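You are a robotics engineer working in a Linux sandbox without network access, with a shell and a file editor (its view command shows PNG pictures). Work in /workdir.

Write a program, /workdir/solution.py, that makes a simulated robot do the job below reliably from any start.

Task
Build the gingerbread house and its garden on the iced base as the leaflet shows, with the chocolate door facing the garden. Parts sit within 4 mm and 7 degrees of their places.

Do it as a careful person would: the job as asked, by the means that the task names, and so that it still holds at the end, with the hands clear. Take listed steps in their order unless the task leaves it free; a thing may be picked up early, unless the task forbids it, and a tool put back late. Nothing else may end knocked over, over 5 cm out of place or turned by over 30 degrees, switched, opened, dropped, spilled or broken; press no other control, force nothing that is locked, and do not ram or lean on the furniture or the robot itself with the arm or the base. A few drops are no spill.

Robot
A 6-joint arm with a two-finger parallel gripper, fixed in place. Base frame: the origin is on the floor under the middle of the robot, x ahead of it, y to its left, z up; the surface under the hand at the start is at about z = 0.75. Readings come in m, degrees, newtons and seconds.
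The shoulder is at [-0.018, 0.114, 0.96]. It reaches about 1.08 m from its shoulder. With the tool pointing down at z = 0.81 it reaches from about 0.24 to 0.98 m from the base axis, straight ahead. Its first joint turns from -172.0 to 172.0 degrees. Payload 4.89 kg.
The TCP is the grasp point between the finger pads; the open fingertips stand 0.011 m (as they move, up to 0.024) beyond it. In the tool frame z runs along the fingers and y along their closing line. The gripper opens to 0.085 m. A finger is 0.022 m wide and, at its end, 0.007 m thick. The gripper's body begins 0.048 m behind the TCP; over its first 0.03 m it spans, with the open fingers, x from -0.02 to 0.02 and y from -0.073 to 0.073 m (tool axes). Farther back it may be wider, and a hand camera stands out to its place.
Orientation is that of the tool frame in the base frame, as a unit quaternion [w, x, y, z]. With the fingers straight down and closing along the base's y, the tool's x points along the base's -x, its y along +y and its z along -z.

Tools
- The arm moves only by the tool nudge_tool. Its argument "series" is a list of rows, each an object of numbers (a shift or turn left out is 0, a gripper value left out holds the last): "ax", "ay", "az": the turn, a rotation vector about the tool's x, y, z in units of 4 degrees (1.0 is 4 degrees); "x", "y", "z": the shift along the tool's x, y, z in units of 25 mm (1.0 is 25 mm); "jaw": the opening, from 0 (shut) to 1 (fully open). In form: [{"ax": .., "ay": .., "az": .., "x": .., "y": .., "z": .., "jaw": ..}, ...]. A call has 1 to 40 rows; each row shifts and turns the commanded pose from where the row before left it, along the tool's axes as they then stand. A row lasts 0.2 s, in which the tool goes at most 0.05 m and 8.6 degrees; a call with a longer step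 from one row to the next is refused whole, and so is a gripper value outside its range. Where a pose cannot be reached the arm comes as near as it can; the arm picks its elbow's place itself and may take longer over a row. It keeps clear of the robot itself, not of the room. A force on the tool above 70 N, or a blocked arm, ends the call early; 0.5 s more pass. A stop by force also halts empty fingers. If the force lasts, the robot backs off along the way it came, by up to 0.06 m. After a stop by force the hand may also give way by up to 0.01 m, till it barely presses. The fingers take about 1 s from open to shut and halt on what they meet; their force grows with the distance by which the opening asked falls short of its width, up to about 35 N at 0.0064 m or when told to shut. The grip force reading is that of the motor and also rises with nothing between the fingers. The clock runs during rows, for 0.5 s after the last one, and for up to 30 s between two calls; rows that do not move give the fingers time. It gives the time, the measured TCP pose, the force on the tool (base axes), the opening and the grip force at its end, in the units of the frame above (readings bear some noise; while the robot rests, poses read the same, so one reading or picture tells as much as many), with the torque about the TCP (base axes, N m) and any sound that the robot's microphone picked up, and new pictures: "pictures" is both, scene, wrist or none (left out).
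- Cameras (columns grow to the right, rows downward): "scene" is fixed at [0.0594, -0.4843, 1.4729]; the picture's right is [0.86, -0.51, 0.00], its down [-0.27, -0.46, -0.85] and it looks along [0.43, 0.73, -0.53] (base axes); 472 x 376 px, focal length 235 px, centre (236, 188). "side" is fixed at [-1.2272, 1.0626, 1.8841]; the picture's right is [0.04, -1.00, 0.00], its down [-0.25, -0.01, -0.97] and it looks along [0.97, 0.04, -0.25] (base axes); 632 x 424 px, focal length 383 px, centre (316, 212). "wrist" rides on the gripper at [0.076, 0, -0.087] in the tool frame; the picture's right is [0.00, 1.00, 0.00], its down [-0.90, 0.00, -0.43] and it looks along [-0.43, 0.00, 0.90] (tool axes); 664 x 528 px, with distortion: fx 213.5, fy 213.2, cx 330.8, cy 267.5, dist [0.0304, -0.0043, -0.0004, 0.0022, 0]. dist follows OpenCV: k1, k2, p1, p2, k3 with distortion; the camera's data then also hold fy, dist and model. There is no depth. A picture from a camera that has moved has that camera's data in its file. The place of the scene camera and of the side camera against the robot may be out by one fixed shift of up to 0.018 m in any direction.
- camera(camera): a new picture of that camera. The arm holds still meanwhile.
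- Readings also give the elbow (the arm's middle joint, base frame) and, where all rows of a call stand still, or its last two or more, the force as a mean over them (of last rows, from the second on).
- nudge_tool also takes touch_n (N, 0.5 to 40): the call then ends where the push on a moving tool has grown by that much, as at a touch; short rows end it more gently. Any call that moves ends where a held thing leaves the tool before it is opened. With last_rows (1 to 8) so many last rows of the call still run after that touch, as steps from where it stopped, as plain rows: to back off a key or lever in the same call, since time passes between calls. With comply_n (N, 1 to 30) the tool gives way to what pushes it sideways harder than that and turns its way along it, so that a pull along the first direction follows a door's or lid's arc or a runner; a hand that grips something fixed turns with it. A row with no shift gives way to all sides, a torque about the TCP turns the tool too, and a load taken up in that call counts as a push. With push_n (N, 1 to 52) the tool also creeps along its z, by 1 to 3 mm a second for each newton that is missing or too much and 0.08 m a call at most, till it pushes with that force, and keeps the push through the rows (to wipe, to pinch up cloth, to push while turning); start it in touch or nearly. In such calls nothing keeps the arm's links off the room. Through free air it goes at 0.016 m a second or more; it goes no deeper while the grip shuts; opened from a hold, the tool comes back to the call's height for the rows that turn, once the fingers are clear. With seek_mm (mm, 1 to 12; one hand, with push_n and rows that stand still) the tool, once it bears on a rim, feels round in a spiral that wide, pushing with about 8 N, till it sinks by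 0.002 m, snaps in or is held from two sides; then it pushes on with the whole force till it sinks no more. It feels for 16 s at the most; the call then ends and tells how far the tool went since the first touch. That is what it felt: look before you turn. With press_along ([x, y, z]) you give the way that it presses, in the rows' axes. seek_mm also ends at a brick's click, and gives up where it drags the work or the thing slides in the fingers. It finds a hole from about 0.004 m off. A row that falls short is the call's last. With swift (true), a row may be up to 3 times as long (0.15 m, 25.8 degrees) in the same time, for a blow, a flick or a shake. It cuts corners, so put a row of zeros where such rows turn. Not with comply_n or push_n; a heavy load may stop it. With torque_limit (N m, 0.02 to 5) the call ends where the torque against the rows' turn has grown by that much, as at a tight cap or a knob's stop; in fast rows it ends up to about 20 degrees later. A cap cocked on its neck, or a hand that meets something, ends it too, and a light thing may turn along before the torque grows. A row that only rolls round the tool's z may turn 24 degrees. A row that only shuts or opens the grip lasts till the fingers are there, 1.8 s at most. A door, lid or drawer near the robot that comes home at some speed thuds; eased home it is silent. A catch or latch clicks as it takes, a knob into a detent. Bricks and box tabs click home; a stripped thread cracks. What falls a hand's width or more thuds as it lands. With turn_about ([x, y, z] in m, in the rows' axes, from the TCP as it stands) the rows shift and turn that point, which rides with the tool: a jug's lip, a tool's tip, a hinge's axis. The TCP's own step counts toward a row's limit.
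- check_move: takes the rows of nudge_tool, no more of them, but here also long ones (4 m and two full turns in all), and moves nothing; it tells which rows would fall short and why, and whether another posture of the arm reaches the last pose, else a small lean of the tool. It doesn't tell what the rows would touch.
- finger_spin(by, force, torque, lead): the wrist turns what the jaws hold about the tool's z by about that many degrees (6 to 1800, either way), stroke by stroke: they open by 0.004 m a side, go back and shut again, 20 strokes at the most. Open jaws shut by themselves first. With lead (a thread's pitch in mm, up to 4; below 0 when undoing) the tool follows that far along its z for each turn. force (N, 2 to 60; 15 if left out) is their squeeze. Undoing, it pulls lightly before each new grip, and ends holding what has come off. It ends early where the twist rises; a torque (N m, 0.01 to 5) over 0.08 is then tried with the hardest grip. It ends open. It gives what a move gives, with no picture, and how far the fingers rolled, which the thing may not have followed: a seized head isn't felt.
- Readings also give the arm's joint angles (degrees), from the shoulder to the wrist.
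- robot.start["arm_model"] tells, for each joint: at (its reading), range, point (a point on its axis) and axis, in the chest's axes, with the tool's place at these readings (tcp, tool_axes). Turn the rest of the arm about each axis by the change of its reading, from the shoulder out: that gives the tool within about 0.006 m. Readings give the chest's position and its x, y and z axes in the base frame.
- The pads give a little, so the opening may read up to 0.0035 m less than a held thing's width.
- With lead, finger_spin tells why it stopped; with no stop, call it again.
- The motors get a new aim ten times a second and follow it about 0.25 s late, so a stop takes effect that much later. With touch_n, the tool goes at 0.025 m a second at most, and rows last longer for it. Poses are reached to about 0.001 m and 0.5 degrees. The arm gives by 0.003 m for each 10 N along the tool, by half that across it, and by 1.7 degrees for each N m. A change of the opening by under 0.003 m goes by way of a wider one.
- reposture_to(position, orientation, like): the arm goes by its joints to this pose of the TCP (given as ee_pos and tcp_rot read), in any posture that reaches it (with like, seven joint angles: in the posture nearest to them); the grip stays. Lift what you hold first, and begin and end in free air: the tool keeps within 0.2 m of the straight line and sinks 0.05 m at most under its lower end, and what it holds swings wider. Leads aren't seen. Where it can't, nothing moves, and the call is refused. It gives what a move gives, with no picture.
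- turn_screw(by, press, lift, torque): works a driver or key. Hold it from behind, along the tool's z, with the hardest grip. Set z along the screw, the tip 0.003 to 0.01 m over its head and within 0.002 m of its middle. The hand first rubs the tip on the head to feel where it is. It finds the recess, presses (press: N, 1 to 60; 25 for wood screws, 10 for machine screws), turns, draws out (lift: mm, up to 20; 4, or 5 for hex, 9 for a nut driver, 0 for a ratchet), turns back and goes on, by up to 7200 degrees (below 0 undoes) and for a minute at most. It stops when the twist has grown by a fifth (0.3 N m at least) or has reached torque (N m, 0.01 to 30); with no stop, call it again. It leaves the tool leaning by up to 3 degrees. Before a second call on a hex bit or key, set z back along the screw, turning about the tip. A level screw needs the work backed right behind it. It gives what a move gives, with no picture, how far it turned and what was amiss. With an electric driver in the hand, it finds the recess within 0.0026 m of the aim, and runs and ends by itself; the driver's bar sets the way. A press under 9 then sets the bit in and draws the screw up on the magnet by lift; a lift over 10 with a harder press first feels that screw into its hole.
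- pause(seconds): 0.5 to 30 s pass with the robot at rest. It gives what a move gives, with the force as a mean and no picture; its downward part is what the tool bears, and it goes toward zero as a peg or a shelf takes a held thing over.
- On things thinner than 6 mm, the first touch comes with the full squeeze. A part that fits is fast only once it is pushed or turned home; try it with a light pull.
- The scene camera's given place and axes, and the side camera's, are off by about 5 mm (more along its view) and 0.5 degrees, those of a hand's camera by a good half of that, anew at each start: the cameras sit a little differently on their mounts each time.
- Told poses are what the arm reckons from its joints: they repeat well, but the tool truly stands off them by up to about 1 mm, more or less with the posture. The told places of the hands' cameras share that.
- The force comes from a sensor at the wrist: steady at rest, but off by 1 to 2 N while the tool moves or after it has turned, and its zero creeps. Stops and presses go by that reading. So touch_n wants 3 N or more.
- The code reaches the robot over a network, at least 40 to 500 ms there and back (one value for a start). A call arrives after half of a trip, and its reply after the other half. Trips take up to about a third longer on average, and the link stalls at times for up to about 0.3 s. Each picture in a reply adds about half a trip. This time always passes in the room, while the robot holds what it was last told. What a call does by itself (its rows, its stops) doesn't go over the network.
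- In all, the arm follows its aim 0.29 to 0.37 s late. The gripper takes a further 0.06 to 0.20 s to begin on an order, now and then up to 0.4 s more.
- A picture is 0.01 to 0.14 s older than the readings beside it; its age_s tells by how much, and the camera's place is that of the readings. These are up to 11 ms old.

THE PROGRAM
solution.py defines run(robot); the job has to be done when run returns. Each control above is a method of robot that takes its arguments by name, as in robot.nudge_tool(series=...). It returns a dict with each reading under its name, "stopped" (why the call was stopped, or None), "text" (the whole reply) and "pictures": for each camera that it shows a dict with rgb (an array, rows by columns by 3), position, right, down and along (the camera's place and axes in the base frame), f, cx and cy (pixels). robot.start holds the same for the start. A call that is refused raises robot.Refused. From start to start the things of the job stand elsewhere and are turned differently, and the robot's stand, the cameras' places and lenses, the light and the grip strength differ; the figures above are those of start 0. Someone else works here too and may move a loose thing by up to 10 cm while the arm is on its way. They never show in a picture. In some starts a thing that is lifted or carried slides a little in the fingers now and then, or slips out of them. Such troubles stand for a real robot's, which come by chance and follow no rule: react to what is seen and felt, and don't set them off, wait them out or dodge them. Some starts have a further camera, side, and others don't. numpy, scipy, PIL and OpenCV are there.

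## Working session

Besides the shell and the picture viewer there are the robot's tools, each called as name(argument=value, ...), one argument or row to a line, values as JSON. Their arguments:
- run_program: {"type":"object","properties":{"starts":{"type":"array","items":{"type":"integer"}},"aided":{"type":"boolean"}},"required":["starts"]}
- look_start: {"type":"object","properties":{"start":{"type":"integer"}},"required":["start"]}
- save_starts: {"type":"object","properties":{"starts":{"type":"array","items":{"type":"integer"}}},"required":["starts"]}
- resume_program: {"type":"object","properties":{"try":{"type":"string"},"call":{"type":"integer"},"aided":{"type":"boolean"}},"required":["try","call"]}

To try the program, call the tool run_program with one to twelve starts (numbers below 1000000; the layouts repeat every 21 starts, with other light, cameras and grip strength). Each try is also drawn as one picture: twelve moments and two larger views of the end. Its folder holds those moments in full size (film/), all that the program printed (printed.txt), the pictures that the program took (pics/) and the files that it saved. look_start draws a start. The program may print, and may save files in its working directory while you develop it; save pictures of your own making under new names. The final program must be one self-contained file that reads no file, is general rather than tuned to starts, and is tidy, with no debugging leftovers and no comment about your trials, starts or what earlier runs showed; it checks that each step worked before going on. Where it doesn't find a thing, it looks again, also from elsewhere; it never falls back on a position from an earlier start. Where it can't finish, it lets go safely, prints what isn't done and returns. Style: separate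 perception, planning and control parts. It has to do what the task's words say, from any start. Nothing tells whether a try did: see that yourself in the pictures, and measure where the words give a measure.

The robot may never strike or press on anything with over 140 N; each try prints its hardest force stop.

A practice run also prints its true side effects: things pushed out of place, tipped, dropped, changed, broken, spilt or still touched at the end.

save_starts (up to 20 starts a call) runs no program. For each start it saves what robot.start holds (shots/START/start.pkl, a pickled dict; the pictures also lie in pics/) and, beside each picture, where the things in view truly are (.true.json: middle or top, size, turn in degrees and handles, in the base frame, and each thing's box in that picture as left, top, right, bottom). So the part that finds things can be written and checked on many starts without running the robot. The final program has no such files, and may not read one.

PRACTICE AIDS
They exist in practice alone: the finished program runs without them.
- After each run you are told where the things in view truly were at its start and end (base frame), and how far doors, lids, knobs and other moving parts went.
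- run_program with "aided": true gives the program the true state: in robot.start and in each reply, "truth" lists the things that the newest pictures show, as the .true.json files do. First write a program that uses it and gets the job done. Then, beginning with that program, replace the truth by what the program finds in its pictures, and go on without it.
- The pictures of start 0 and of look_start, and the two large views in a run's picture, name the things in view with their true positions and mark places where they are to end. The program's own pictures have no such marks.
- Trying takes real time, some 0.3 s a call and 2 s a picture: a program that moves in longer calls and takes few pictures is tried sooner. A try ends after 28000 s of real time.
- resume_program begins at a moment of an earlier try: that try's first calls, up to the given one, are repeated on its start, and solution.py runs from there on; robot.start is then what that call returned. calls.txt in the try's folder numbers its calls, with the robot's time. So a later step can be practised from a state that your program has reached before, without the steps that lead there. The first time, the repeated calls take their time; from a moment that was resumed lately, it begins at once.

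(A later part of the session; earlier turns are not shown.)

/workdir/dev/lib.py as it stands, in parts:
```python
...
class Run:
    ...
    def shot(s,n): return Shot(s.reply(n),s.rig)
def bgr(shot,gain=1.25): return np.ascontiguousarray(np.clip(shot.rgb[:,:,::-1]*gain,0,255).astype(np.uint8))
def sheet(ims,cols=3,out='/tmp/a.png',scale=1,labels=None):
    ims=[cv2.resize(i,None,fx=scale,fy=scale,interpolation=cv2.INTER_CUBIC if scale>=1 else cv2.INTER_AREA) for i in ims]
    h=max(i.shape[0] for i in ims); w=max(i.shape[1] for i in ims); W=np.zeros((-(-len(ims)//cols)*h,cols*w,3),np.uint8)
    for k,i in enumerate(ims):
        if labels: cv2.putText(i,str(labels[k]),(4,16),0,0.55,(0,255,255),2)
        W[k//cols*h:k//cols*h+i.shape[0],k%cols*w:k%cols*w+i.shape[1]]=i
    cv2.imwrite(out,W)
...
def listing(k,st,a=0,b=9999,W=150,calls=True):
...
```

```bash
cd /workdir && for d in 016_start0 017_start0 018_start0 019_start2; do echo "## $d"; grep -v '^  #' runs/$d/log.txt | cut -c1-160 | head -14; done
```

```text
## 016_start0
fit tree [179.91  54.85 -18.07   0.05  -0.03  89.63] [-0.15  0.09 -0.07  0.01 -0.05 -0.37] 0.699 opening 0.02
tree direct 7.4 [(4.2, 8.0, 1.6), (1.1, 8.0, 2.0), (1.1, 8.0, 2.2), (0.1, 8.0, 2.3), (0.0, 8.0, 2.2), (3.2, 8.0, 1.7)]
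tree direct 7.2 [(3.3, 8.0, 1.8), (0.5, 8.0, 2.1), (2.0, 8.0, 1.7), (0.1, 8.0, 1.8), (4.4, 8.0, 1.7), (1.2, 8.0, 2.0)]
tree direct 7.0 [(29.6, 14.7, 2.6)]
BROKE
fit tree [224.97  54.96 -18.09   0.06  -0.00  90.09] [-0.04  0.03 -0.09  0.04 -0.04  0.09] 0.818 opening 0.02
tree ramp 7.4 [(0.1, 22.9, 4.1), (0.2, 8.4, 3.3), (3.0, 8.0, 4.2), (1.3, 8.0, 4.1), (0.1, 8.0, 3.5), (2.3, 8.0, 4.0)]
tree ramp 7.2 [(4.8, 8.0, 4.2), (1.9, 8.0, 3.9), (0.1, 8.4, 3.4), (0.0, 8.0, 4.0), (0.0, 8.8, 3.3), (0.1, 8.8, 3.6)]
tree ramp 7.0 [(5.6, 8.0, 4.0), (4.7, 8.0, 3.6), (1.4, 8.0, 3.3), (0.0, 8.0, 3.2), (5.7, 8.0, 3.7), (13.9, 10.1, 3.8)]
BROKE
Traceback (most recent call last):
  File "solution.py", line 1329, in run
    try: _run(spy)
         ~~~~^^^^^
## 017_start0
fit wall [-179.98   55.49  -18.26   -0.12   -0.04   89.98] [ 0.49 -0.02 -0.26 -0.10  0.05 -0.02] 0.901 opening 0.02
air 20 20.4>6.3/0.0/1.4 19.5>7.1/0.0/1.6 19.9>6.3/0.1/1.6 20.4>6.3/0.0/1.6 19.5>7.1/0.0/1.6 20.4>6.3/0.0/1.6 19.5>7.1/0.1/1.6 19.9>6.3/0.0/1.6 20.4>6.7/0.1/1.5 
air 11 10.5>6.3/0.0/1.9 11.1>6.7/0.1/1.4 10.7>6.3/0.0/1.8 10.5>7.1/0.0/1.8 11.1>6.7/0.0/1.3 10.7>6.1/0.0/1.9 10.7>6.1/0.0/1.8 10.7>6.3/0.1/2.0 11.1>7.1/0.1/2.0 
wall 20 20.4>7.6/3.4/1.6 19.5>8.0/2.0/1.4 19.5>8.0/1.0/1.4 19.9>8.0/1.0/1.4 19.9>7.1/23.3/1.3 20.4>7.6/2.0/1.7 19.5>7.6/1.8/1.3 19.5>8.0/1.3/1.4 19.5>8.0/0.8/1.
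wall 11 10.7>8.0/0.1/1.8 10.7>7.6/3.9/1.8 11.1>7.6/2.9/1.4 10.5>7.6/1.0/1.7 10.7>8.0/0.5/1.8 10.7>7.6/4.2/1.8 11.1>7.6/2.0/1.3 10.5>7.6/3.1/1.8 10.5>7.6/4.9/1.8
wall moving 11 10.7>8.0/0.8/1.8 10.7>8.0/0.1/1.8 10.7>8.0/0.1/1.8 10.7>7.6/2.5/2.1 10.7>7.6/0.7/1.8 10.7>7.6/3.3/1.8 10.5>7.6/0.7/1.7 10.7>7.6/2.4/1.8 10.5>7.6/
wall 11 10.7>7.6/2.7/1.8 10.5>7.6/1.8/1.8 10.7>7.6/1.4/1.8 10.7>8.0/0.7/1.8 10.7>8.0/0.4/1.8 10.7>8.0/0.1/1.9 10.7>8.0/0.1/1.7 11.1>8.4/0.1/1.9 11.1>7.6/1.9/1.7
wall 11 10.5>7.6/5.8/1.9 11.1>7.1/24.3/1.5 11.1>7.1/25.4/1.3 11.1>7.1/24.8/1.6 11.1>7.1/25.1/1.4 11.1>7.1/25.0/1.4 11.1>7.1/25.3/1.5 11.1>7.1/25.0/1.5 11.1>7.1/
real time 466.267 cpu 2.628 3.13.15 (main, Aug  5 2026, 12:25:43) [GCC 15.3.0]
## 018_start0
fit wall [-180.05   55.58  -18.24   -0.09   -0.01   89.96] [ 0.58  0.05 -0.24 -0.06  0.05 -0.04] 0.919 opening 0.02
air 6.2 11 11.1>6.3/0.2/1.4 10.5>6.3/0.2/1.6 11.1>6.7/0.0/1.4 10.7>6.1/0.0/1.6 10.7>5.7/0.0/1.3 10.7>5.7/0.0/1.4
air 5.5 11 10.5>5.3/0.2/1.4 11.1>6.3/0.0/1.4 11.5>4.8/0.1/1.3
air 4.5 11 10.7>4.0/0.0/1.3 10.7>4.0/0.2/1.4 10.7>4.4/0.0/2.0
air 6.2 15 15.1>6.7/0.0/1.3 14.7>5.7/0.1/1.4 14.5>7.1/0.1/1.3 14.7>6.1/0.0/1.6 15.1>6.3/0.0/1.6
air 20.2 25 25.2>20.8/0.1/2.0 24.8>20.8/0.0/1.3 24.8>20.8/0.1/1.6 24.8>20.8/0.1/1.4 24.8>20.8/0.1/2.0 24.8>20.8/0.1/1.4
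air 7.4 12 11.5>7.6/0.0/2.0 11.5>7.6/0.0/1.3 11.5>7.1/0.1/1.1 12.0>8.4/0.1/1.3 12.4>7.1/0.0/1.8 12.4>6.7/0.1/1.3 11.5>7.6/0.0/1.3 11.5>7.1/0.0/1.3
air 7.4 13 12.8>8.0/0.1/1.3 13.2>8.4/0.0/1.3 13.2>7.1/0.2/1.6 13.2>6.3/0.1/1.4 13.7>6.7/0.1/1.4 12.8>7.6/0.0/1.3 12.8>7.6/0.1/1.3 12.4>7.1/0.1/1.3
wall 7.0 11.6 11.1>8.0/2.5/1.7 11.5>8.0/1.4/1.4 11.5>8.0/0.7/1.3 12.0>7.1/23.5/1.4 11.5>7.6/2.0/1.4
wall 7.0 12.2 12.4>7.6/1.7/1.4 12.8>8.0/0.6/1.4 11.5>8.0/0.5/1.4 11.5>8.0/0.5/1.4 12.0>8.0/0.3/1.3
wall 7.0 13 12.8>8.0/0.3/1.3 12.8>8.0/0.0/1.4 12.8>8.0/0.2/1.4 12.8>8.0/0.8/1.4 12.8>7.6/1.2/1.3
wall 7.0 14 13.7>8.0/0.9/1.4 13.7>8.0/0.6/1.3 14.1>8.0/0.8/1.3 14.1>8.0/0.1/1.4 14.1>8.0/0.5/1.4
wall 7.0 16 16.0>8.0/0.5/1.3 16.0>8.0/0.1/1.3 16.0>8.0/0.1/1.4 16.0>8.0/0.2/1.3 16.0>8.0/0.5/1.4
wall 7.0 18 18.1>8.0/0.0/1.6 18.1>8.0/0.5/1.6 18.1>8.0/0.1/1.4 18.1>8.0/0.2/1.5 18.1>8.0/0.6/1.3
## 019_start2
spot 0.776
spot 0.939
calibrate [533.65 258.08 775.36   0.00   0.00 -44.96] [-0.73  1.37  5.30  0.24  0.30 -0.25] [ 0.91  0.93  0.97] 0.996
pop [194.83 -19.54 -15.48] (array([195.31, -25.41,  -5.92]), array([-0.89, -0.42, -0.19])) 0.907
pop [282.50 -45.32  27.64] (array([279.76, -50.03,  34.44]), array([ 0.09,  0.09, -0.99])) 0.937
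skip min() iterable argument is empty
cake pop 23.2 23.7/0.3 23.7/0.0 23.2/0.6 23.7/0.5 23.7/0.0 23.7/0.4 23.7/0.1 23.7/0.1
cake pop 22.8 23.2/0.8 23.2/0.6 23.2/0.2 23.2/0.0 23.7/0.6 22.7/1.0 23.7/0.2 22.7/0.5 23.2/0.7 23.2/0.7
cake pop 22.4 22.7/0.6 BROKE stopped in row 2: the held thing left the tool; the commanded pose is now the measured one
fit tree [180.27  53.77 -18.01   0.08   0.03  90.28] [-1.23 -0.27 -0.01  0.07 -0.03  0.28] 0.795 opening 0.02
tree 7.5 8.0/1.4 8.0/0.3 8.0/0.1 8.0/0.0 8.0/0.9 8.0/0.0 8.0/0.3 8.0/0.8 8.0/0.9 8.0/0.3 8.0/2.2 8.0/0.5 8.0/0.0 8.0/0.1 8.0/0.3 8.0/2.5 8.0/0.4 8.0/0.1 8.0/0.4
tree 7.3 8.0/0.5 8.0/0.4 8.0/0.2 8.0/0.1 8.0/0.7 8.0/2.5 8.0/0.1 8.0/0.4 8.0/0.9 8.0/0.5 8.0/0.1 8.0/0.3 8.0/0.4 8.0/0.0 8.0/1.6 8.0/2.9 8.0/1.0 8.0/0.2 8.0/0.1
tree 7.1 8.0/0.0 8.0/0.1 8.0/3.4 8.0/1.3 8.0/2.0 8.0/0.0 8.0/1.3 8.0/0.7 8.0/1.9 8.0/2.6 8.0/1.9 8.0/0.3 8.0/0.4 8.0/0.3 8.0/1.8 8.0/1.0
tree 6.9 8.0/15.0 8.0/15.1 8.0/15.2 8.0/14.9 8.0/2.0 8.0/15.3 8.0/2.1 8.0/14.6 8.0/4.5 8.0/3.7
```

```bash
cd /workdir && for d in 020_start100 020_start101 020_start102 020_start103 020_start104 020_start105; do echo "## $d"; awk '/===== cake pop/{f=1} /===== fence/{f=0} f' runs/$d/log.txt | grep -E '^  #[0-9]+ t[0-9.]+ n[12] ' | sed -E 's/.* (w[0-9.]+) (g[0-9.]+).*/\1 \2/' | tr '\n' ' ' | cut -c1-500; echo; done; for d in 021_start2 021_start7 022_start7 022_start10; do echo "## $d";  grep -v '^  #' runs/$d/log.txt | cut -c1-330 | tail -8; done; grep -n -i -B3 -A28 'stick' runs/021_start2/solution.py | awk '/def run/{f=1} f' | sed -n 1,5p; awk '/^def run\(robot\)/{c++} c==2' runs/021_start2/solution.py | head -50
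```

```text
## 020_start100
w0.0227 g0.3 w0.0316 g0.0 

## 020_start101
w0.0232 g0.9 w0.0308 g0.1 w0.0228 g0.0 w0.0228 g0.1 w0.0228 g0.0 w0.0228 g0.0 w0.0228 g0.0 w0.0228 g0.1 w0.0228 g0.0 w0.0228 g0.1 w0.0228 g0.1 w0.0232 g0.0 w0.0232 g0.0 w0.0232 g0.1 w0.0232 g0.0 w0.0232 g0.0 w0.0232 g0.1 w0.0232 g0.1 w0.0232 g0.1 w0.0232 g0.1 w0.0228 g0.3 w0.0316 g0.0 

## 020_start102
w0.0227 g0.5 w0.0308 g0.1 w0.0232 g0.5 w0.0308 g0.1 w0.0227 g0.6 w0.0316 g0.0 

## 020_start103
w0.0228 g0.1 w0.0228 g0.1 w0.0228 g0.3 w0.0308 g0.0 w0.0228 g0.1 w0.0228 g0.0 w0.0228 g0.0 w0.0228 g0.0 w0.0228 g0.1 w0.0228 g0.0 w0.0228 g0.1 w0.0228 g0.1 w0.0228 g0.0 w0.0228 g0.1 w0.0228 g0.0 w0.0228 g0.0 w0.0232 g0.0 w0.0232 g0.0 w0.0232 g0.0 w0.0228 g0.0 w0.0228 g0.0 w0.0232 g0.0 w0.0228 g0.0 w0.0228 g0.0 w0.0228 g0.1 w0.0228 g0.0 w0.0228 g0.0 w0.0228 g0.2 w0.0228 g0.1 w0.0228 g0.1 w0.0228 g0.1 w0.0228 g0.1 w0.0228 g0.0 w0.0228 g0.1 w0.0228 g0.0 w0.0228 g0.1 w0.0228 g0.1 w0.0228 g0.1 w0.022

## 020_start104
w0.0228 g0.1 w0.0228 g0.1 w0.0228 g0.1 w0.0228 g0.1 w0.0232 g0.0 w0.0232 g0.1 w0.0232 g0.1 w0.0232 g0.0 w0.0232 g0.1 w0.0232 g0.0 w0.0232 g0.1 w0.0228 g0.1 w0.0228 g0.1 w0.0228 g0.0 w0.0228 g0.1 w0.0228 g0.2 w0.0308 g0.1 w0.0232 g0.7 w0.0308 g0.0 

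## 020_start105

## 021_start2
down 0 0 3.512
pop 10 False 2 40 3.5
fit [ 0.43 -0.56  0.38  0.24  0.88  0.00] 0.706
ask 3 0.0 9.9
register [-0.23  0.07  0.20 -0.08  0.06 -0.02] 407
   align 4 [ 0.14 -0.16  0.02] 0.215
down 0 0 2.577
real time 115.358 cpu 14.05 3.13.15 (main, Aug  5 2026, 12:25:43) [GCC 15.3.0]
## 021_start7
  File "solution.py", line 1356, in run
    job.travel(shift(z=0.035) @ seat @ inv(job.held), look=True)
    ~~~~~~~~~~^^^^^^^^^^^^^^^^^^^^^^^^^^^^^^^^^^^^^^^^^^^^^^^^^^
  File "solution.py", line 1090, in travel
    raise Trouble("the arm was stopped on its way")
<run_path>.Trouble: the arm was stopped on its way

real time 66.554 cpu 9.634 3.13.15 (main, Aug  5 2026, 12:25:43) [GCC 15.3.0]
## 022_start7
ask 21.5 [(0.0218, 1.6), (0.0218, 1.6), (0.0218, 1.4), (0.0218, 0.9)]
ask 21 [(0.0211, 2.9), (0.0207, 2.5), (0.0207, 2.5), (0.0207, 2.1)]
ask 20 [(0.0204, 2.0), (0.0204, 0.8), (0.0204, 1.6), (0.0204, 0.9)]
ask 19 [(0.02, 2.0), (0.0196, 1.2), (0.0196, 1.5), (0.0196, 1.2)]
ask 17 [(0.0189, 4.8), (0.0185, 3.4), (0.0185, 3.2), (0.0185, 3.3)]
fit [ 1.54  0.55  0.02 -1.74  0.90 -0.00] 0.9 [ 0.18  0.11 -0.01]
ask 22.3 [(0.0226, 0.8), (0.0226, 0.4), (0.0226, 1.3), (0.0226, 0.1)]
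real time 154.837 cpu 11.732 3.13.15 (main, Aug  5 2026, 12:25:43) [GCC 15.3.0]
## 022_start10
ask 21.5 [(0.022, 1.1), (0.022, 1.0), (0.022, 1.0), (0.022, 0.5)]
ask 21 [(0.0217, 1.1), (0.0217, 1.1), (0.0217, 1.4), (0.0217, 1.3)]
ask 20 [(0.0199, 13.5), (0.0206, 0.7), (0.0206, 0.6), (0.0206, 0.9)]
ask 19 [(0.0196, 2.0), (0.0196, 1.6), (0.0196, 1.7), (0.0196, 2.1)]
ask 17 [(0.0189, 2.9), (0.0189, 2.7), (0.0189, 2.8), (0.0189, 3.2)]
fit [ 0.20 -0.28  0.07  0.02  0.01  0.00] 0.975 [ 0.20 -0.16 -0.01]
ask 22.3 [(0.0227, 0.7), (0.0224, 0.7), (0.0224, 1.0), (0.0224, 0.8)]
real time 158.177 cpu 10.709 3.13.15 (main, Aug  5 2026, 12:25:43) [GCC 15.3.0]
1321-def run(robot):
1322-    job = Job(robot); arm = job.arm
1323-    job.find_base(); job.find_pops()
1324-    for i in (9, 10):
1325-        part = job.parts[i]
def run(robot):
    job = Job(robot); arm = job.arm
    job.find_base(); job.find_pops()
    for i in (9, 10):
        part = job.parts[i]
        if part.pose is None: continue
        pl = job.planner(part)
        lying = part.pose[2, 2] < 0.9
        opts = []
        for alpha in (40, 45, 35, 50, 55):
            for depth in (4.5, 3.5):
                held = stick_hold(alpha, depth)
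                for roll in range(0, 360, 3):
                    tool = part.pose @ turn(z=roll) @ inv(held)
                    if lying and (abs(tool[2, 1]) > 0.03 or tool[2, 2] > -0.5): continue
                    if not lying and roll % 15: continue
                    room = pl.room(tool, 0.016)
                    opts.append((-min(room, 4), len(opts), room, alpha, depth, tool, held))
        opts.sort(key=lambda o: o[:2])
        _, _, room, alpha, depth, grasp, held = opts[0]
        note("pop", i, lying, room, alpha, depth)
        if room <= 0: continue
        shot = job.travel(grasp @ shift(z=-0.05), 0.04)
        pose, support = fit([shot], POP, part.pose, POP.stray, job.things(part))
        note("fit", six(inv(part.pose) @ pose), support)
        grasp = pose @ inv(part.pose) @ grasp; part.pose = pose
        arm.move(grasp @ shift(z=-0.04), opening=0.016)
        arm.move(grasp, stride=0.005, touch_n=4, look=True)
        for ask in (6.0, 4.0, 2.0, 0) if i == 9 else (3,):
            arm.grip(0.012, ask * MM)
            note("ask", ask, arm.opening, arm.reply["gripper_force"])
        job.carried = part; job.held = inv(arm.pose) @ pose; job.held[1, 3] = 0
        arm.move(shift(z=0.02) @ grasp, stride=0.005, look=True)
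        seats = sorted(part.seats, key=lambda s: abs(wrap(heading_of(s @ inv(job.held)) - 90)))
        seat = seats[0]
        job.travel(shift(z=0.035) @ seat @ inv(job.held), look=True)
        arm.move(shift(z=0.017) @ seat @ inv(job.held), stride=0.01, look=True)
        shot = arm.shot()
        base, count = register(shot, things=[*job.things()[1:], (POP.shape, shot.tool @ job.held)])
        note("register", six(base), count)
        for x, y in [(0, 0), (1, 0), (-1, 0), (0, 1), (0, -1), (1, 1), (-1, -1), (1, -1), (-1, 1)]:
            aim = shift(x * MM, y * MM, 0.0145) @ base @ seat
            arm.align(aim @ inv(job.held), apply(job.held, POP.feet), np.array([0, 0, -1.0]))
            arm.advance([0, 0, -0.012], stride=0.0015, touch_n=3, look=True)
            d = (inv(seat) @ arm.pose @ job.held)[2, 3]
            note("down", x, y, d * 1000)
            if d < 0.008: break
            arm.advance([0, 0, 0.005], look=True)
        job.let_go(seat)
    job.look(hand(0, -0.1, 0.1, 90, 30))
```

```bash
cd /workdir && for d in 021_start2 021_start7; do echo "## $d"; awk '/^pop 9/{f=1} f' runs/$d/log.txt | cut -c1-215 | sed 's/  */ /g' | head -52; done; grep -A8 'def stick_hold' runs/021_start2/solution.py
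```

```text
## 021_start2
pop 9 True 4 40 4.5
 #11 t39.2 n14 [207.63 -18.09 49.82] h25 l39 F[-0.9, 0.2, -2.9] w0.0403 g0.0 PIC
fit [-0.02 0.07 0.13 0.08 -0.60 -0.00] 0.926
 #12 t41.0 n3 [201.76 -20.70 42.22] h25 l38 F[-1.1, 1.0, -3.3] w0.0163 g0.0 
 #13 t43.9 n11 [179.83 -32.43 10.42] h25 l38 F[0.2, -0.3, 0.2] w0.0163 g0.1 PIC touch_n=4
 #14 t45.4 n2 [179.83 -32.43 10.42] h25 l38 F[0.3, -0.4, 0.3] w0.0067 g0.0 
ask 6.0 0.007 0.0
 #15 t46.9 n2 [179.83 -32.43 10.42] h25 l38 F[0.3, -0.5, 0.3] w0.0045 g16.7 
ask 4.0 0.004 16.7
 #16 t48.8 n2 [180.82 -32.43 12.82] h25 l38 F[-0.2, -2.5, 5.6] w0.0045 g13.4 
ask 2.0 0.004 13.4
 #17 t50.9 n2 [180.82 -31.72 14.72] h25 l38 F[-0.6, 0.6, 4.6] w0.0 g10.3 
ask 0 0.0 10.3
 #18 t52.2 n7 [179.12 -32.71 17.02] h25 l38 F[0.3, -1.2, 1.1] w0.0 g16.1 PIC stopped in row 4: the held thing left the tool; the commanded pose is now the measured one
 #19 t57.1 n19 [-38.13 -81.08 62.12] h84 l40 F[3.8, -0.5, 6.8] w0.0 g15.9 PIC
 #20 t58.7 n4 [-38.06 -81.29 43.42] h84 l40 F[2.7, -1.1, 7.2] w0.0 g16.2 PIC
register [ 0.00 0.17 0.41 -0.06 -0.01 -0.06] 447
 #21 t60.4 n4 [-39.19 -81.01 41.12] h84 l40 F[2.4, -0.2, 7.0] w0.0 g15.8 
 #22 t61.9 n4 [-38.20 -81.15 42.12] h84 l40 F[3.0, -0.7, 7.1] w0.0 g16.4 
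 align 1 [ 0.30 0.02 0.57] 0.296
 #23 t64.8 n11 [-38.34 -81.72 30.12] h84 l40 F[0.0, 0.1, 0.3] w0.0 g16.2 PIC touch_n=3
down 0 0 3.512
 #24 t66.4 n1 [-38.34 -81.72 30.12] h84 l40 F[-0.6, -0.2, 0.0] w0.0307 g0.1 
 #25 t67.9 n6 [ -40.83 -107.95 60.32] h84 l40 F[-0.7, 0.0, -0.8] w0.0307 g0.1 PIC out of reach, approached as far as the arm can: row 4 (row 4: the arm would meet the robot's body; short by 0.
pop 10 False 2 40 3.5
 #26 t79.1 n37 [287.40 -0.04 65.52] h-108 l35 F[-1.6, 1.0, -9.8] w0.04 g0.2 PIC
fit [ 0.43 -0.56 0.38 0.24 0.88 0.00] 0.706
 #27 t80.8 n3 [287.96 -7.39 58.12] h-108 l35 F[-1.9, 0.9, -10.8] w0.016 g0.1 
 #28 t83.5 n10 [287.24 -30.30 25.12] h-108 l35 F[-0.6, 0.2, 1.1] w0.016 g0.2 PIC touch_n=4
 #29 t85.1 n2 [287.53 -30.02 25.42] h-108 l35 F[1.3, 1.2, 0.5] w0.0 g9.9 
ask 3 0.0 9.9
 #30 t86.3 n7 [287.24 -29.88 30.22] h-108 l35 F[0.9, 1.2, 0.9] w0.0008 g1.0 PIC stopped in row 3: the held thing left the tool; the commanded pose is now the measured one
 #31 t94.8 n37 [ 36.47 -78.51 60.12] h90 l40 F[1.2, -0.7, 10.7] w0.0019 g0.0 PIC
 #32 t96.4 n4 [ 35.98 -79.71 42.82] h90 l40 F[1.4, -1.4, 10.7] w0.0019 g0.1 PIC
register [-0.23 0.07 0.20 -0.08 0.06 -0.02] 407
 #33 t98.1 n4 [ 35.41 -78.44 41.02] h90 l40 F[1.4, -1.2, 11.0] w0.0019 g0.0 
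 #34 t99.7 n4 [ 35.34 -78.51 40.92] h90 l40 F[1.8, -0.8, 10.4] w0.0019 g0.0 
 #35 t101.2 n4 [ 36.19 -78.94 40.62] h90 l40 F[1.0, -0.9, 10.6] w0.0019 g0.1 
 #36 t102.7 n4 [ 35.34 -78.51 41.12] h90 l40 F[0.8, -0.9, 10.6] w0.0019 g0.2 
 #37 t104.2 n4 [ 35.91 -78.79 40.82] h90 l40 F[1.5, -0.8, 10.3] w0.0019 g0.1 
 align 4 [ 0.14 -0.16 0.02] 0.215
 #38 t107.1 n11 [ 35.91 -78.79 28.62] h90 l40 F[0.1, -0.7, 0.5] w0.0019 g0.1 PIC touch_n=3
down 0 0 2.577
 #39 t108.7 n1 [ 35.91 -78.79 28.62] h90 l40 F[0.2, -0.5, 0.2] w0.0307 g0.0 
 #40 t110.6 n6 [ 35.75 -107.64 62.42] h90 l40 F[0.6, -0.1, -0.2] w0.0307 g0.1 PIC
 #41 t112.7 n5 [ 0.96 -99.84 100.62] h90 l30 F[-0.3, -0.8, -1.0] w0.04 g0.1 PIC
real time 115.358 cpu 14.05 3.13.15 (main, Aug 5 2026, 12:25:43) [GCC 15.3.0]
## 021_start7
pop 9 True 2 50 4.5
 #12 t44.1 n17 [ 191.06 1.27 56.78] h162 l28 F[0.9, 3.5, 0.9] w0.0407 g0.1 PIC
fit [ 0.04 -0.10 0.41 -0.30 0.60 -0.00] 0.887
 #13 t45.9 n3 [195.37 -1.35 47.68] h162 l27 F[0.3, 3.8, -1.0] w0.0155 g0.1 
 #14 t48.7 n10 [213.18 -6.03 12.78] h162 l27 F[0.4, 0.0, 0.3] w0.0155 g0.0 PIC touch_n=4
 #15 t50.1 n2 [213.11 -5.96 12.78] h162 l27 F[0.8, 0.0, 0.8] w0.0056 g0.6 
ask 6.0 0.006 0.6
 #16 t51.9 n2 [213.11 -5.96 12.78] h162 l27 F[0.5, 0.3, 0.2] w0.003 g31.6 
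ask 4.0 0.003 31.6
 #17 t54.5 n2 [212.97 -6.11 13.88] h162 l27 F[0.7, -0.3, 3.1] w0.0 g28.4 
ask 2.0 0.0 28.4
 #18 t56.3 n2 [212.69 -6.11 14.08] h162 l27 F[-0.1, -0.2, 3.5] w0.0 g28.2 
ask 0 0.0 28.2
 #19 t57.4 n6 [212.69 -6.25 18.38] h162 l27 F[-0.1, 0.9, 0.0] w0.0 g31.0 PIC stopped in row 3: the held thing left the tool; the commanded pose is now the measured one
 #20 t61.9 n21 [ -0.07 -69.27 59.48] h97 l41 F[0.8, -2.6, 0.8] w0.0 g30.6 PIC out of reach, approached as far as the arm can: row 17 (row 17: the arm would meet the robot's body; short by 
Traceback (most recent call last):
 File "solution.py", line 1409, in run
 try: _run(spy)
 ~~~~^^^^^
 File "solution.py", line 1356, in run
 job.travel(shift(z=0.035) @ seat @ inv(job.held), look=True)
 ~~~~~~~~~~^^^^^^^^^^^^^^^^^^^^^^^^^^^^^^^^^^^^^^^^^^^^^^^^^^
 File "solution.py", line 1090, in travel
 raise Trouble("the arm was stopped on its way")
<run_path>.Trouble: the arm was stopped on its way

real time 66.554 cpu 9.634 3.13.15 (main, Aug 5 2026, 12:25:43) [GCC 15.3.0]
def stick_hold(alpha, depth, margin=1.0):
    s, c = np.sin(np.radians(alpha)), np.cos(np.radians(alpha))
    off = 11.6 + margin
    return shift(-(11 + off) * MM, 0, fingertip(6 * MM) - (depth + off * c) / s * MM) @ turn(y=180 + alpha)

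def run(robot):
    job = Job(robot); arm = job.arm
    job.find_base(); job.find_pops()
    for i in (9, 10):
```

View /workdir/runs/021_start2/film.png

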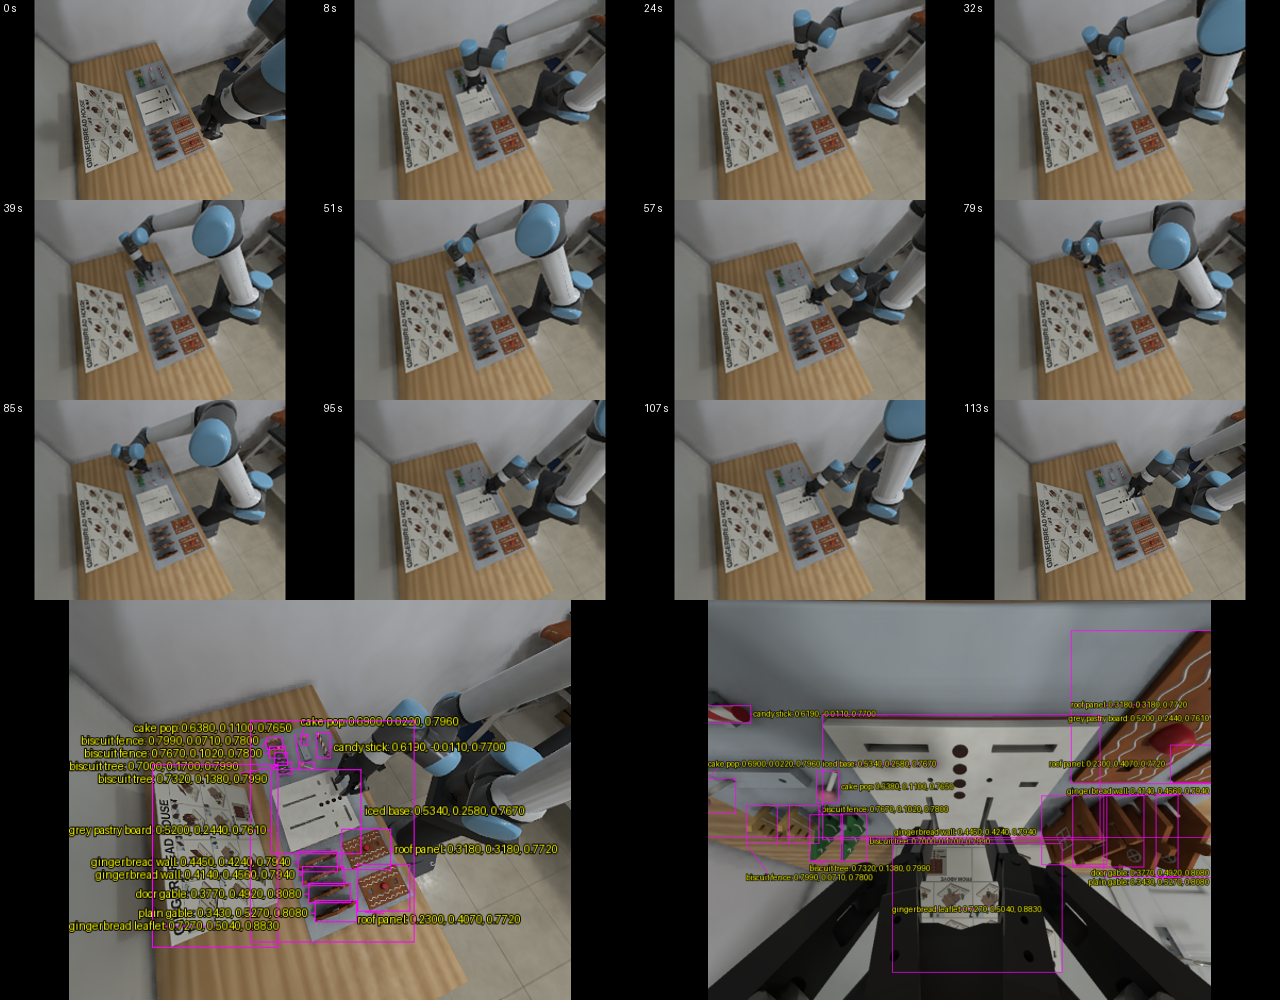

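```bash
cd /workdir/dev && cat > /tmp/t.py <<'E'
from lib import *
r=Run(25,111)
ns=[n for n in r.pics if 154<=n<=312]+[n for n in r.pics if 435<=n<=441]
print(ns)
ims=[bgr(r.shot(n),1.3)[200:400,250:410] for n in ns]
sheet(ims,8,scale=1.3,labels=ns)
print([t for t in r.calls[ns[-4]]['truth'] if 'pop' in t['name']])
for n in (300,301,302): print(r.calls[n]['text'][:600].replace('\n',' | '))
listing(25,111,276,309,170)
E
python3 - < /tmp/t.py | cut -c1-420
```

```text
[154, 217, 279, 280, 281, 285, 286, 301, 302, 304, 307, 309, 310, 439, 440]
[{'name': 'cake pop', 'centre': [0.5, 0.279, 0.795], 'size': [0.024, 0.024, 0.062], 'yaw': 126.0, 'tilt': 4, 'foot_top_z': [0.763, 0.827]}]
time: 669.3 | ee_pos: [0.537, 0.0674, 0.7865] | tcp_rot: [-0.225, 0.654, 0.691, 0.212] | wrist_force: [-0.1, -0.1, -0.4] | mean force: [0.06, 0.05, -0.11] | wrist_torque: [0.03, 0.0, -0.01] | width: 0.0196 | gripper_force: 2.9 | joint angles: [-24.6, 24.0, 0.0, 124.5, 129.6, 58.7, 56.9] | elbow: [0.2199, -0.0649, 1.3479] | joints allow a turn about the tool's z of: [110.0, -230.0] | chest position: [-0.0, -0.0, 0.96]
taken
time: 671.7 | ee_pos: [0.5379, 0.0671, 0.8] | tcp_rot: [-0.225, 0.653, 0.691, 0.212] | wrist_force: [0.0, 0.0, -1.0] | mean force: [-0.04, 0.03, -0.94] | wrist_torque: [0.08, 0.01, -0.01] | width: 0.0196 | gripper_force: 2.5 | joint angles: [-24.6, 22.1, 0.0, 124.0, 127.3, 58.7, 56.9] | elbow: [0.2092, -0.0602, 1.3539] | joints allow a turn about the tool's z of: [110.0, -230.0] | chest position: [-0.0, -0.0, 0.96] |
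 #276 t620.5 p [ 102.58 -150.76 10.15] h86 l0 F[-0.4, 0.0, 0.0] w0.0207 g0.9 seconds=0.5 
 #277 t621.8 p [ 102.58 -150.76 10.15] h86 l0 F[-0.4, 0.1, -0.1] w0.0207 g0.5 seconds=0.5 
 #278 t623.1 p [ 102.58 -150.76 10.15] h86 l0 F[-0.3, 0.0, -0.1] w0.0207 g0.9 seconds=0.5 
 #279 t619.2 c [ 102.58 -150.76 10.15] h86 l0 F[-0.3, 0.5, -0.1] w0.0207 g0.5 PIC taken 
 #280 t625.5 n5 [ 102.79 -150.69 23.95] h86 l0 F[-0.5, 0.3, -0.3] w0.0207 g1.0 PIC TRUE [ 1.50 -0.10  0.50] tilt 79 yaw 146
  follow 0.87 [ 0.11 -0.02 -0.19 0.00 -0.00 0.00] 0.87 0.223
 #281 t632.4 n25 [ 133.10 -177.93 30.75] h-15 l0 F[0.2, 2.9, -4.6] w0.0207 g0.2 PIC TRUE [ 1.40 -1.00  0.30] tilt 79 yaw 46
  follow 0.83 [-0.71 0.02 0.82 -0.00 -0.00 -0.00] 0.73 1.085
 #282 t634.6 n4 [ 132.82 -178.08 24.95] h-15 l0 F[-0.2, 3.0, -4.0] w0.0207 g0.4 
  align 0 [-0.26 0.06 -0.16] 0.264
 #283 t637.6 n10 [ 133.24 -178.08 9.55] h-15 l0 F[0.0, -0.4, 0.8] w0.0207 g0.2 touch_n=3 
 #284 t639.0 n1 [ 133.31 -178.00 9.55] h-15 l0 F[0.0, -0.2, 0.2] w0.0308 g0.1 
 #285 t641.1 n6 [ 133.03 -178.29 54.75] h-15 l0 F[0.4, -0.1, -0.1] w0.0308 g0.2 PIC 
 #286 t645.3 n12 [ 138.27 -182.66 54.35] h-45 l36 F[-1.5, 0.0, 0.6] w0.0357 g0.1 PIC 
fit cake pop [ 132.68 -178.21  -6.02  92.11 -35.22 110.55] [ 0.07 0.38 -0.37 3.09 -0.00 0.57] 0.753 grip 6 0.035 1.989 None
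 #287 t647.5 n3 [ 136.93 -183.02 47.65] h-42 l36 F[-1.6, -0.8, 0.8] w0.0357 g0.1 
 #288 t650.4 n10 [ 137.28 -182.66 10.35] h-42 l36 F[0.0, 0.2, 0.4] w0.0357 g0.0 touch_n=4 
 #289 t651.9 n1 [ 137.28 -182.66 10.35] h-42 l36 F[0.2, 0.2, 0.2] w0.0228 g0.1 
 #290 t653.7 n2 [ 137.28 -182.66 10.35] h-42 l36 F[0.4, 0.3, 0.4] w0.0221 g0.1 
 #291 t655.4 n2 [ 137.28 -182.66 10.35] h-42 l36 F[0.1, 0.4, 0.0] w0.0221 g0.4 
 #292 t657.6 n2 [ 137.28 -182.66 10.35] h-42 l36 F[-0.1, 0.2, 0.0] w0.0212 g1.0 
 #293 t658.8 p [ 137.28 -182.66 10.35] h-42 l36 F[-0.1, 0.1, -0.2] w0.0212 g0.8 seconds=0.5 
 #294 t660.1 p [ 137.28 -182.66 10.35] h-42 l36 F[0.0, -0.1, 0.0] w0.0212 g0.9 seconds=0.5 
 #295 t661.4 p [ 137.28 -182.66 10.35] h-42 l36 F[0.0, -0.2, 0.2] w0.0212 g0.8 seconds=0.5 
 #296 t663.2 n2 [ 137.28 -182.66 10.35] h-42 l36 F[0.0, 0.2, 0.1] w0.0212 g1.1 
 #297 t664.5 p [ 137.28 -182.66 10.35] h-42 l36 F[0.1, 0.2, -0.1] w0.0212 g0.7 seconds=0.5 
 #298 t665.8 p [ 137.28 -182.66 10.35] h-42 l36 F[0.1, 0.2, -0.2] w0.0212 g1.0 seconds=0.5 
 #299 t667.1 p [ 137.28 -182.66 10.35] h-42 l36 F[0.1, 0.1, -0.1] w0.0212 g0.8 seconds=0.5 
 #300 t669.3 n2 [ 137.28 -182.66 10.35] h-42 l36 F[-0.1, -0.1, -0.4] w0.0196 g2.9 
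 #301 t669.3 c [ 137.28 -182.66 10.35] h-42 l36 F[-0.1, -0.1, -0.4] w0.0196 g2.9 PIC taken 
 #302 t671.7 n5 [ 138.13 -182.24 23.85] h-42 l36 F[0.0, 0.0, -1.0] w0.0196 g2.5 PIC TRUE [ 0.60 -0.50  0.70] tilt 79 yaw 46
  follow 0.5 [-1.40 -0.09 2.19 0.00 0.00 0.00] 0.66 2.597
 #303 t680.2 n33 [-35.72 -72.79 74.35] h90 l44 F[2.6, -2.9, 2.8] w0.0196 g2.6 
 #304 t681.9 n4 [-36.14 -73.50 64.25] h90 l43 F[2.6, -1.9, 2.5] w0.0196 g2.6 PIC TRUE [ 0.90  0.60  0.70] tilt 1 yaw 171
  follow 0.7 [ 0.19 0.05 -0.13 -0.00 -0.00 -0.00] 0.73 0.237
  register [ 0.24 -0.35 0.07 0.01 -0.06 0.00] 229
 #305 t684.2 n4 [-35.79 -72.58 62.35] h90 l43 F[2.2, -2.2, 2.9] w0.0196 g2.4 
 #306 t685.9 n4 [-35.72 -72.93 61.35] h90 l43 F[2.9, -2.2, 2.4] w0.0196 g2.3 
  align 1 [ 0.18 0.12 -0.49] 0.217
 #307 t689.3 n12 [-36.21 -73.57 47.75] h90 l43 F[-1.0, -0.2, 2.6] w0.0196 g3.0 PIC touch_n=5 TRUE [ 0.50  0.40  0.40] tilt 1 yaw 171
  follow 0.4 [-0.30 0.03 -0.96 -0.00 -0.00 -0.00] 0.73 1.011
  seated [ 0.28 -0.45 0.45 0.18 -0.07 0.25] [ 0.35 -0.29 0.45 0.35 -0.29 0.45]
 #308 t691.2 n1 [-36.21 -73.71 46.75] h90 l43 F[-0.9, -0.4, 0.5] w0.0304 g0.1 
 #309 t693.3 n6 [-35.93 -73.71 90.95] h90 l43 F[-0.6, -0.8, 0.0] w0.0304 g0.1 PIC 
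  inspect [ 0.44 -0.50 -0.72 0.00 0.00 -0.00] 0.985 0.312
  inspect [-0.50 -4.28 0.23 -0.00 -0.00 0.00] 4.315 0.875
===== cake pop
```

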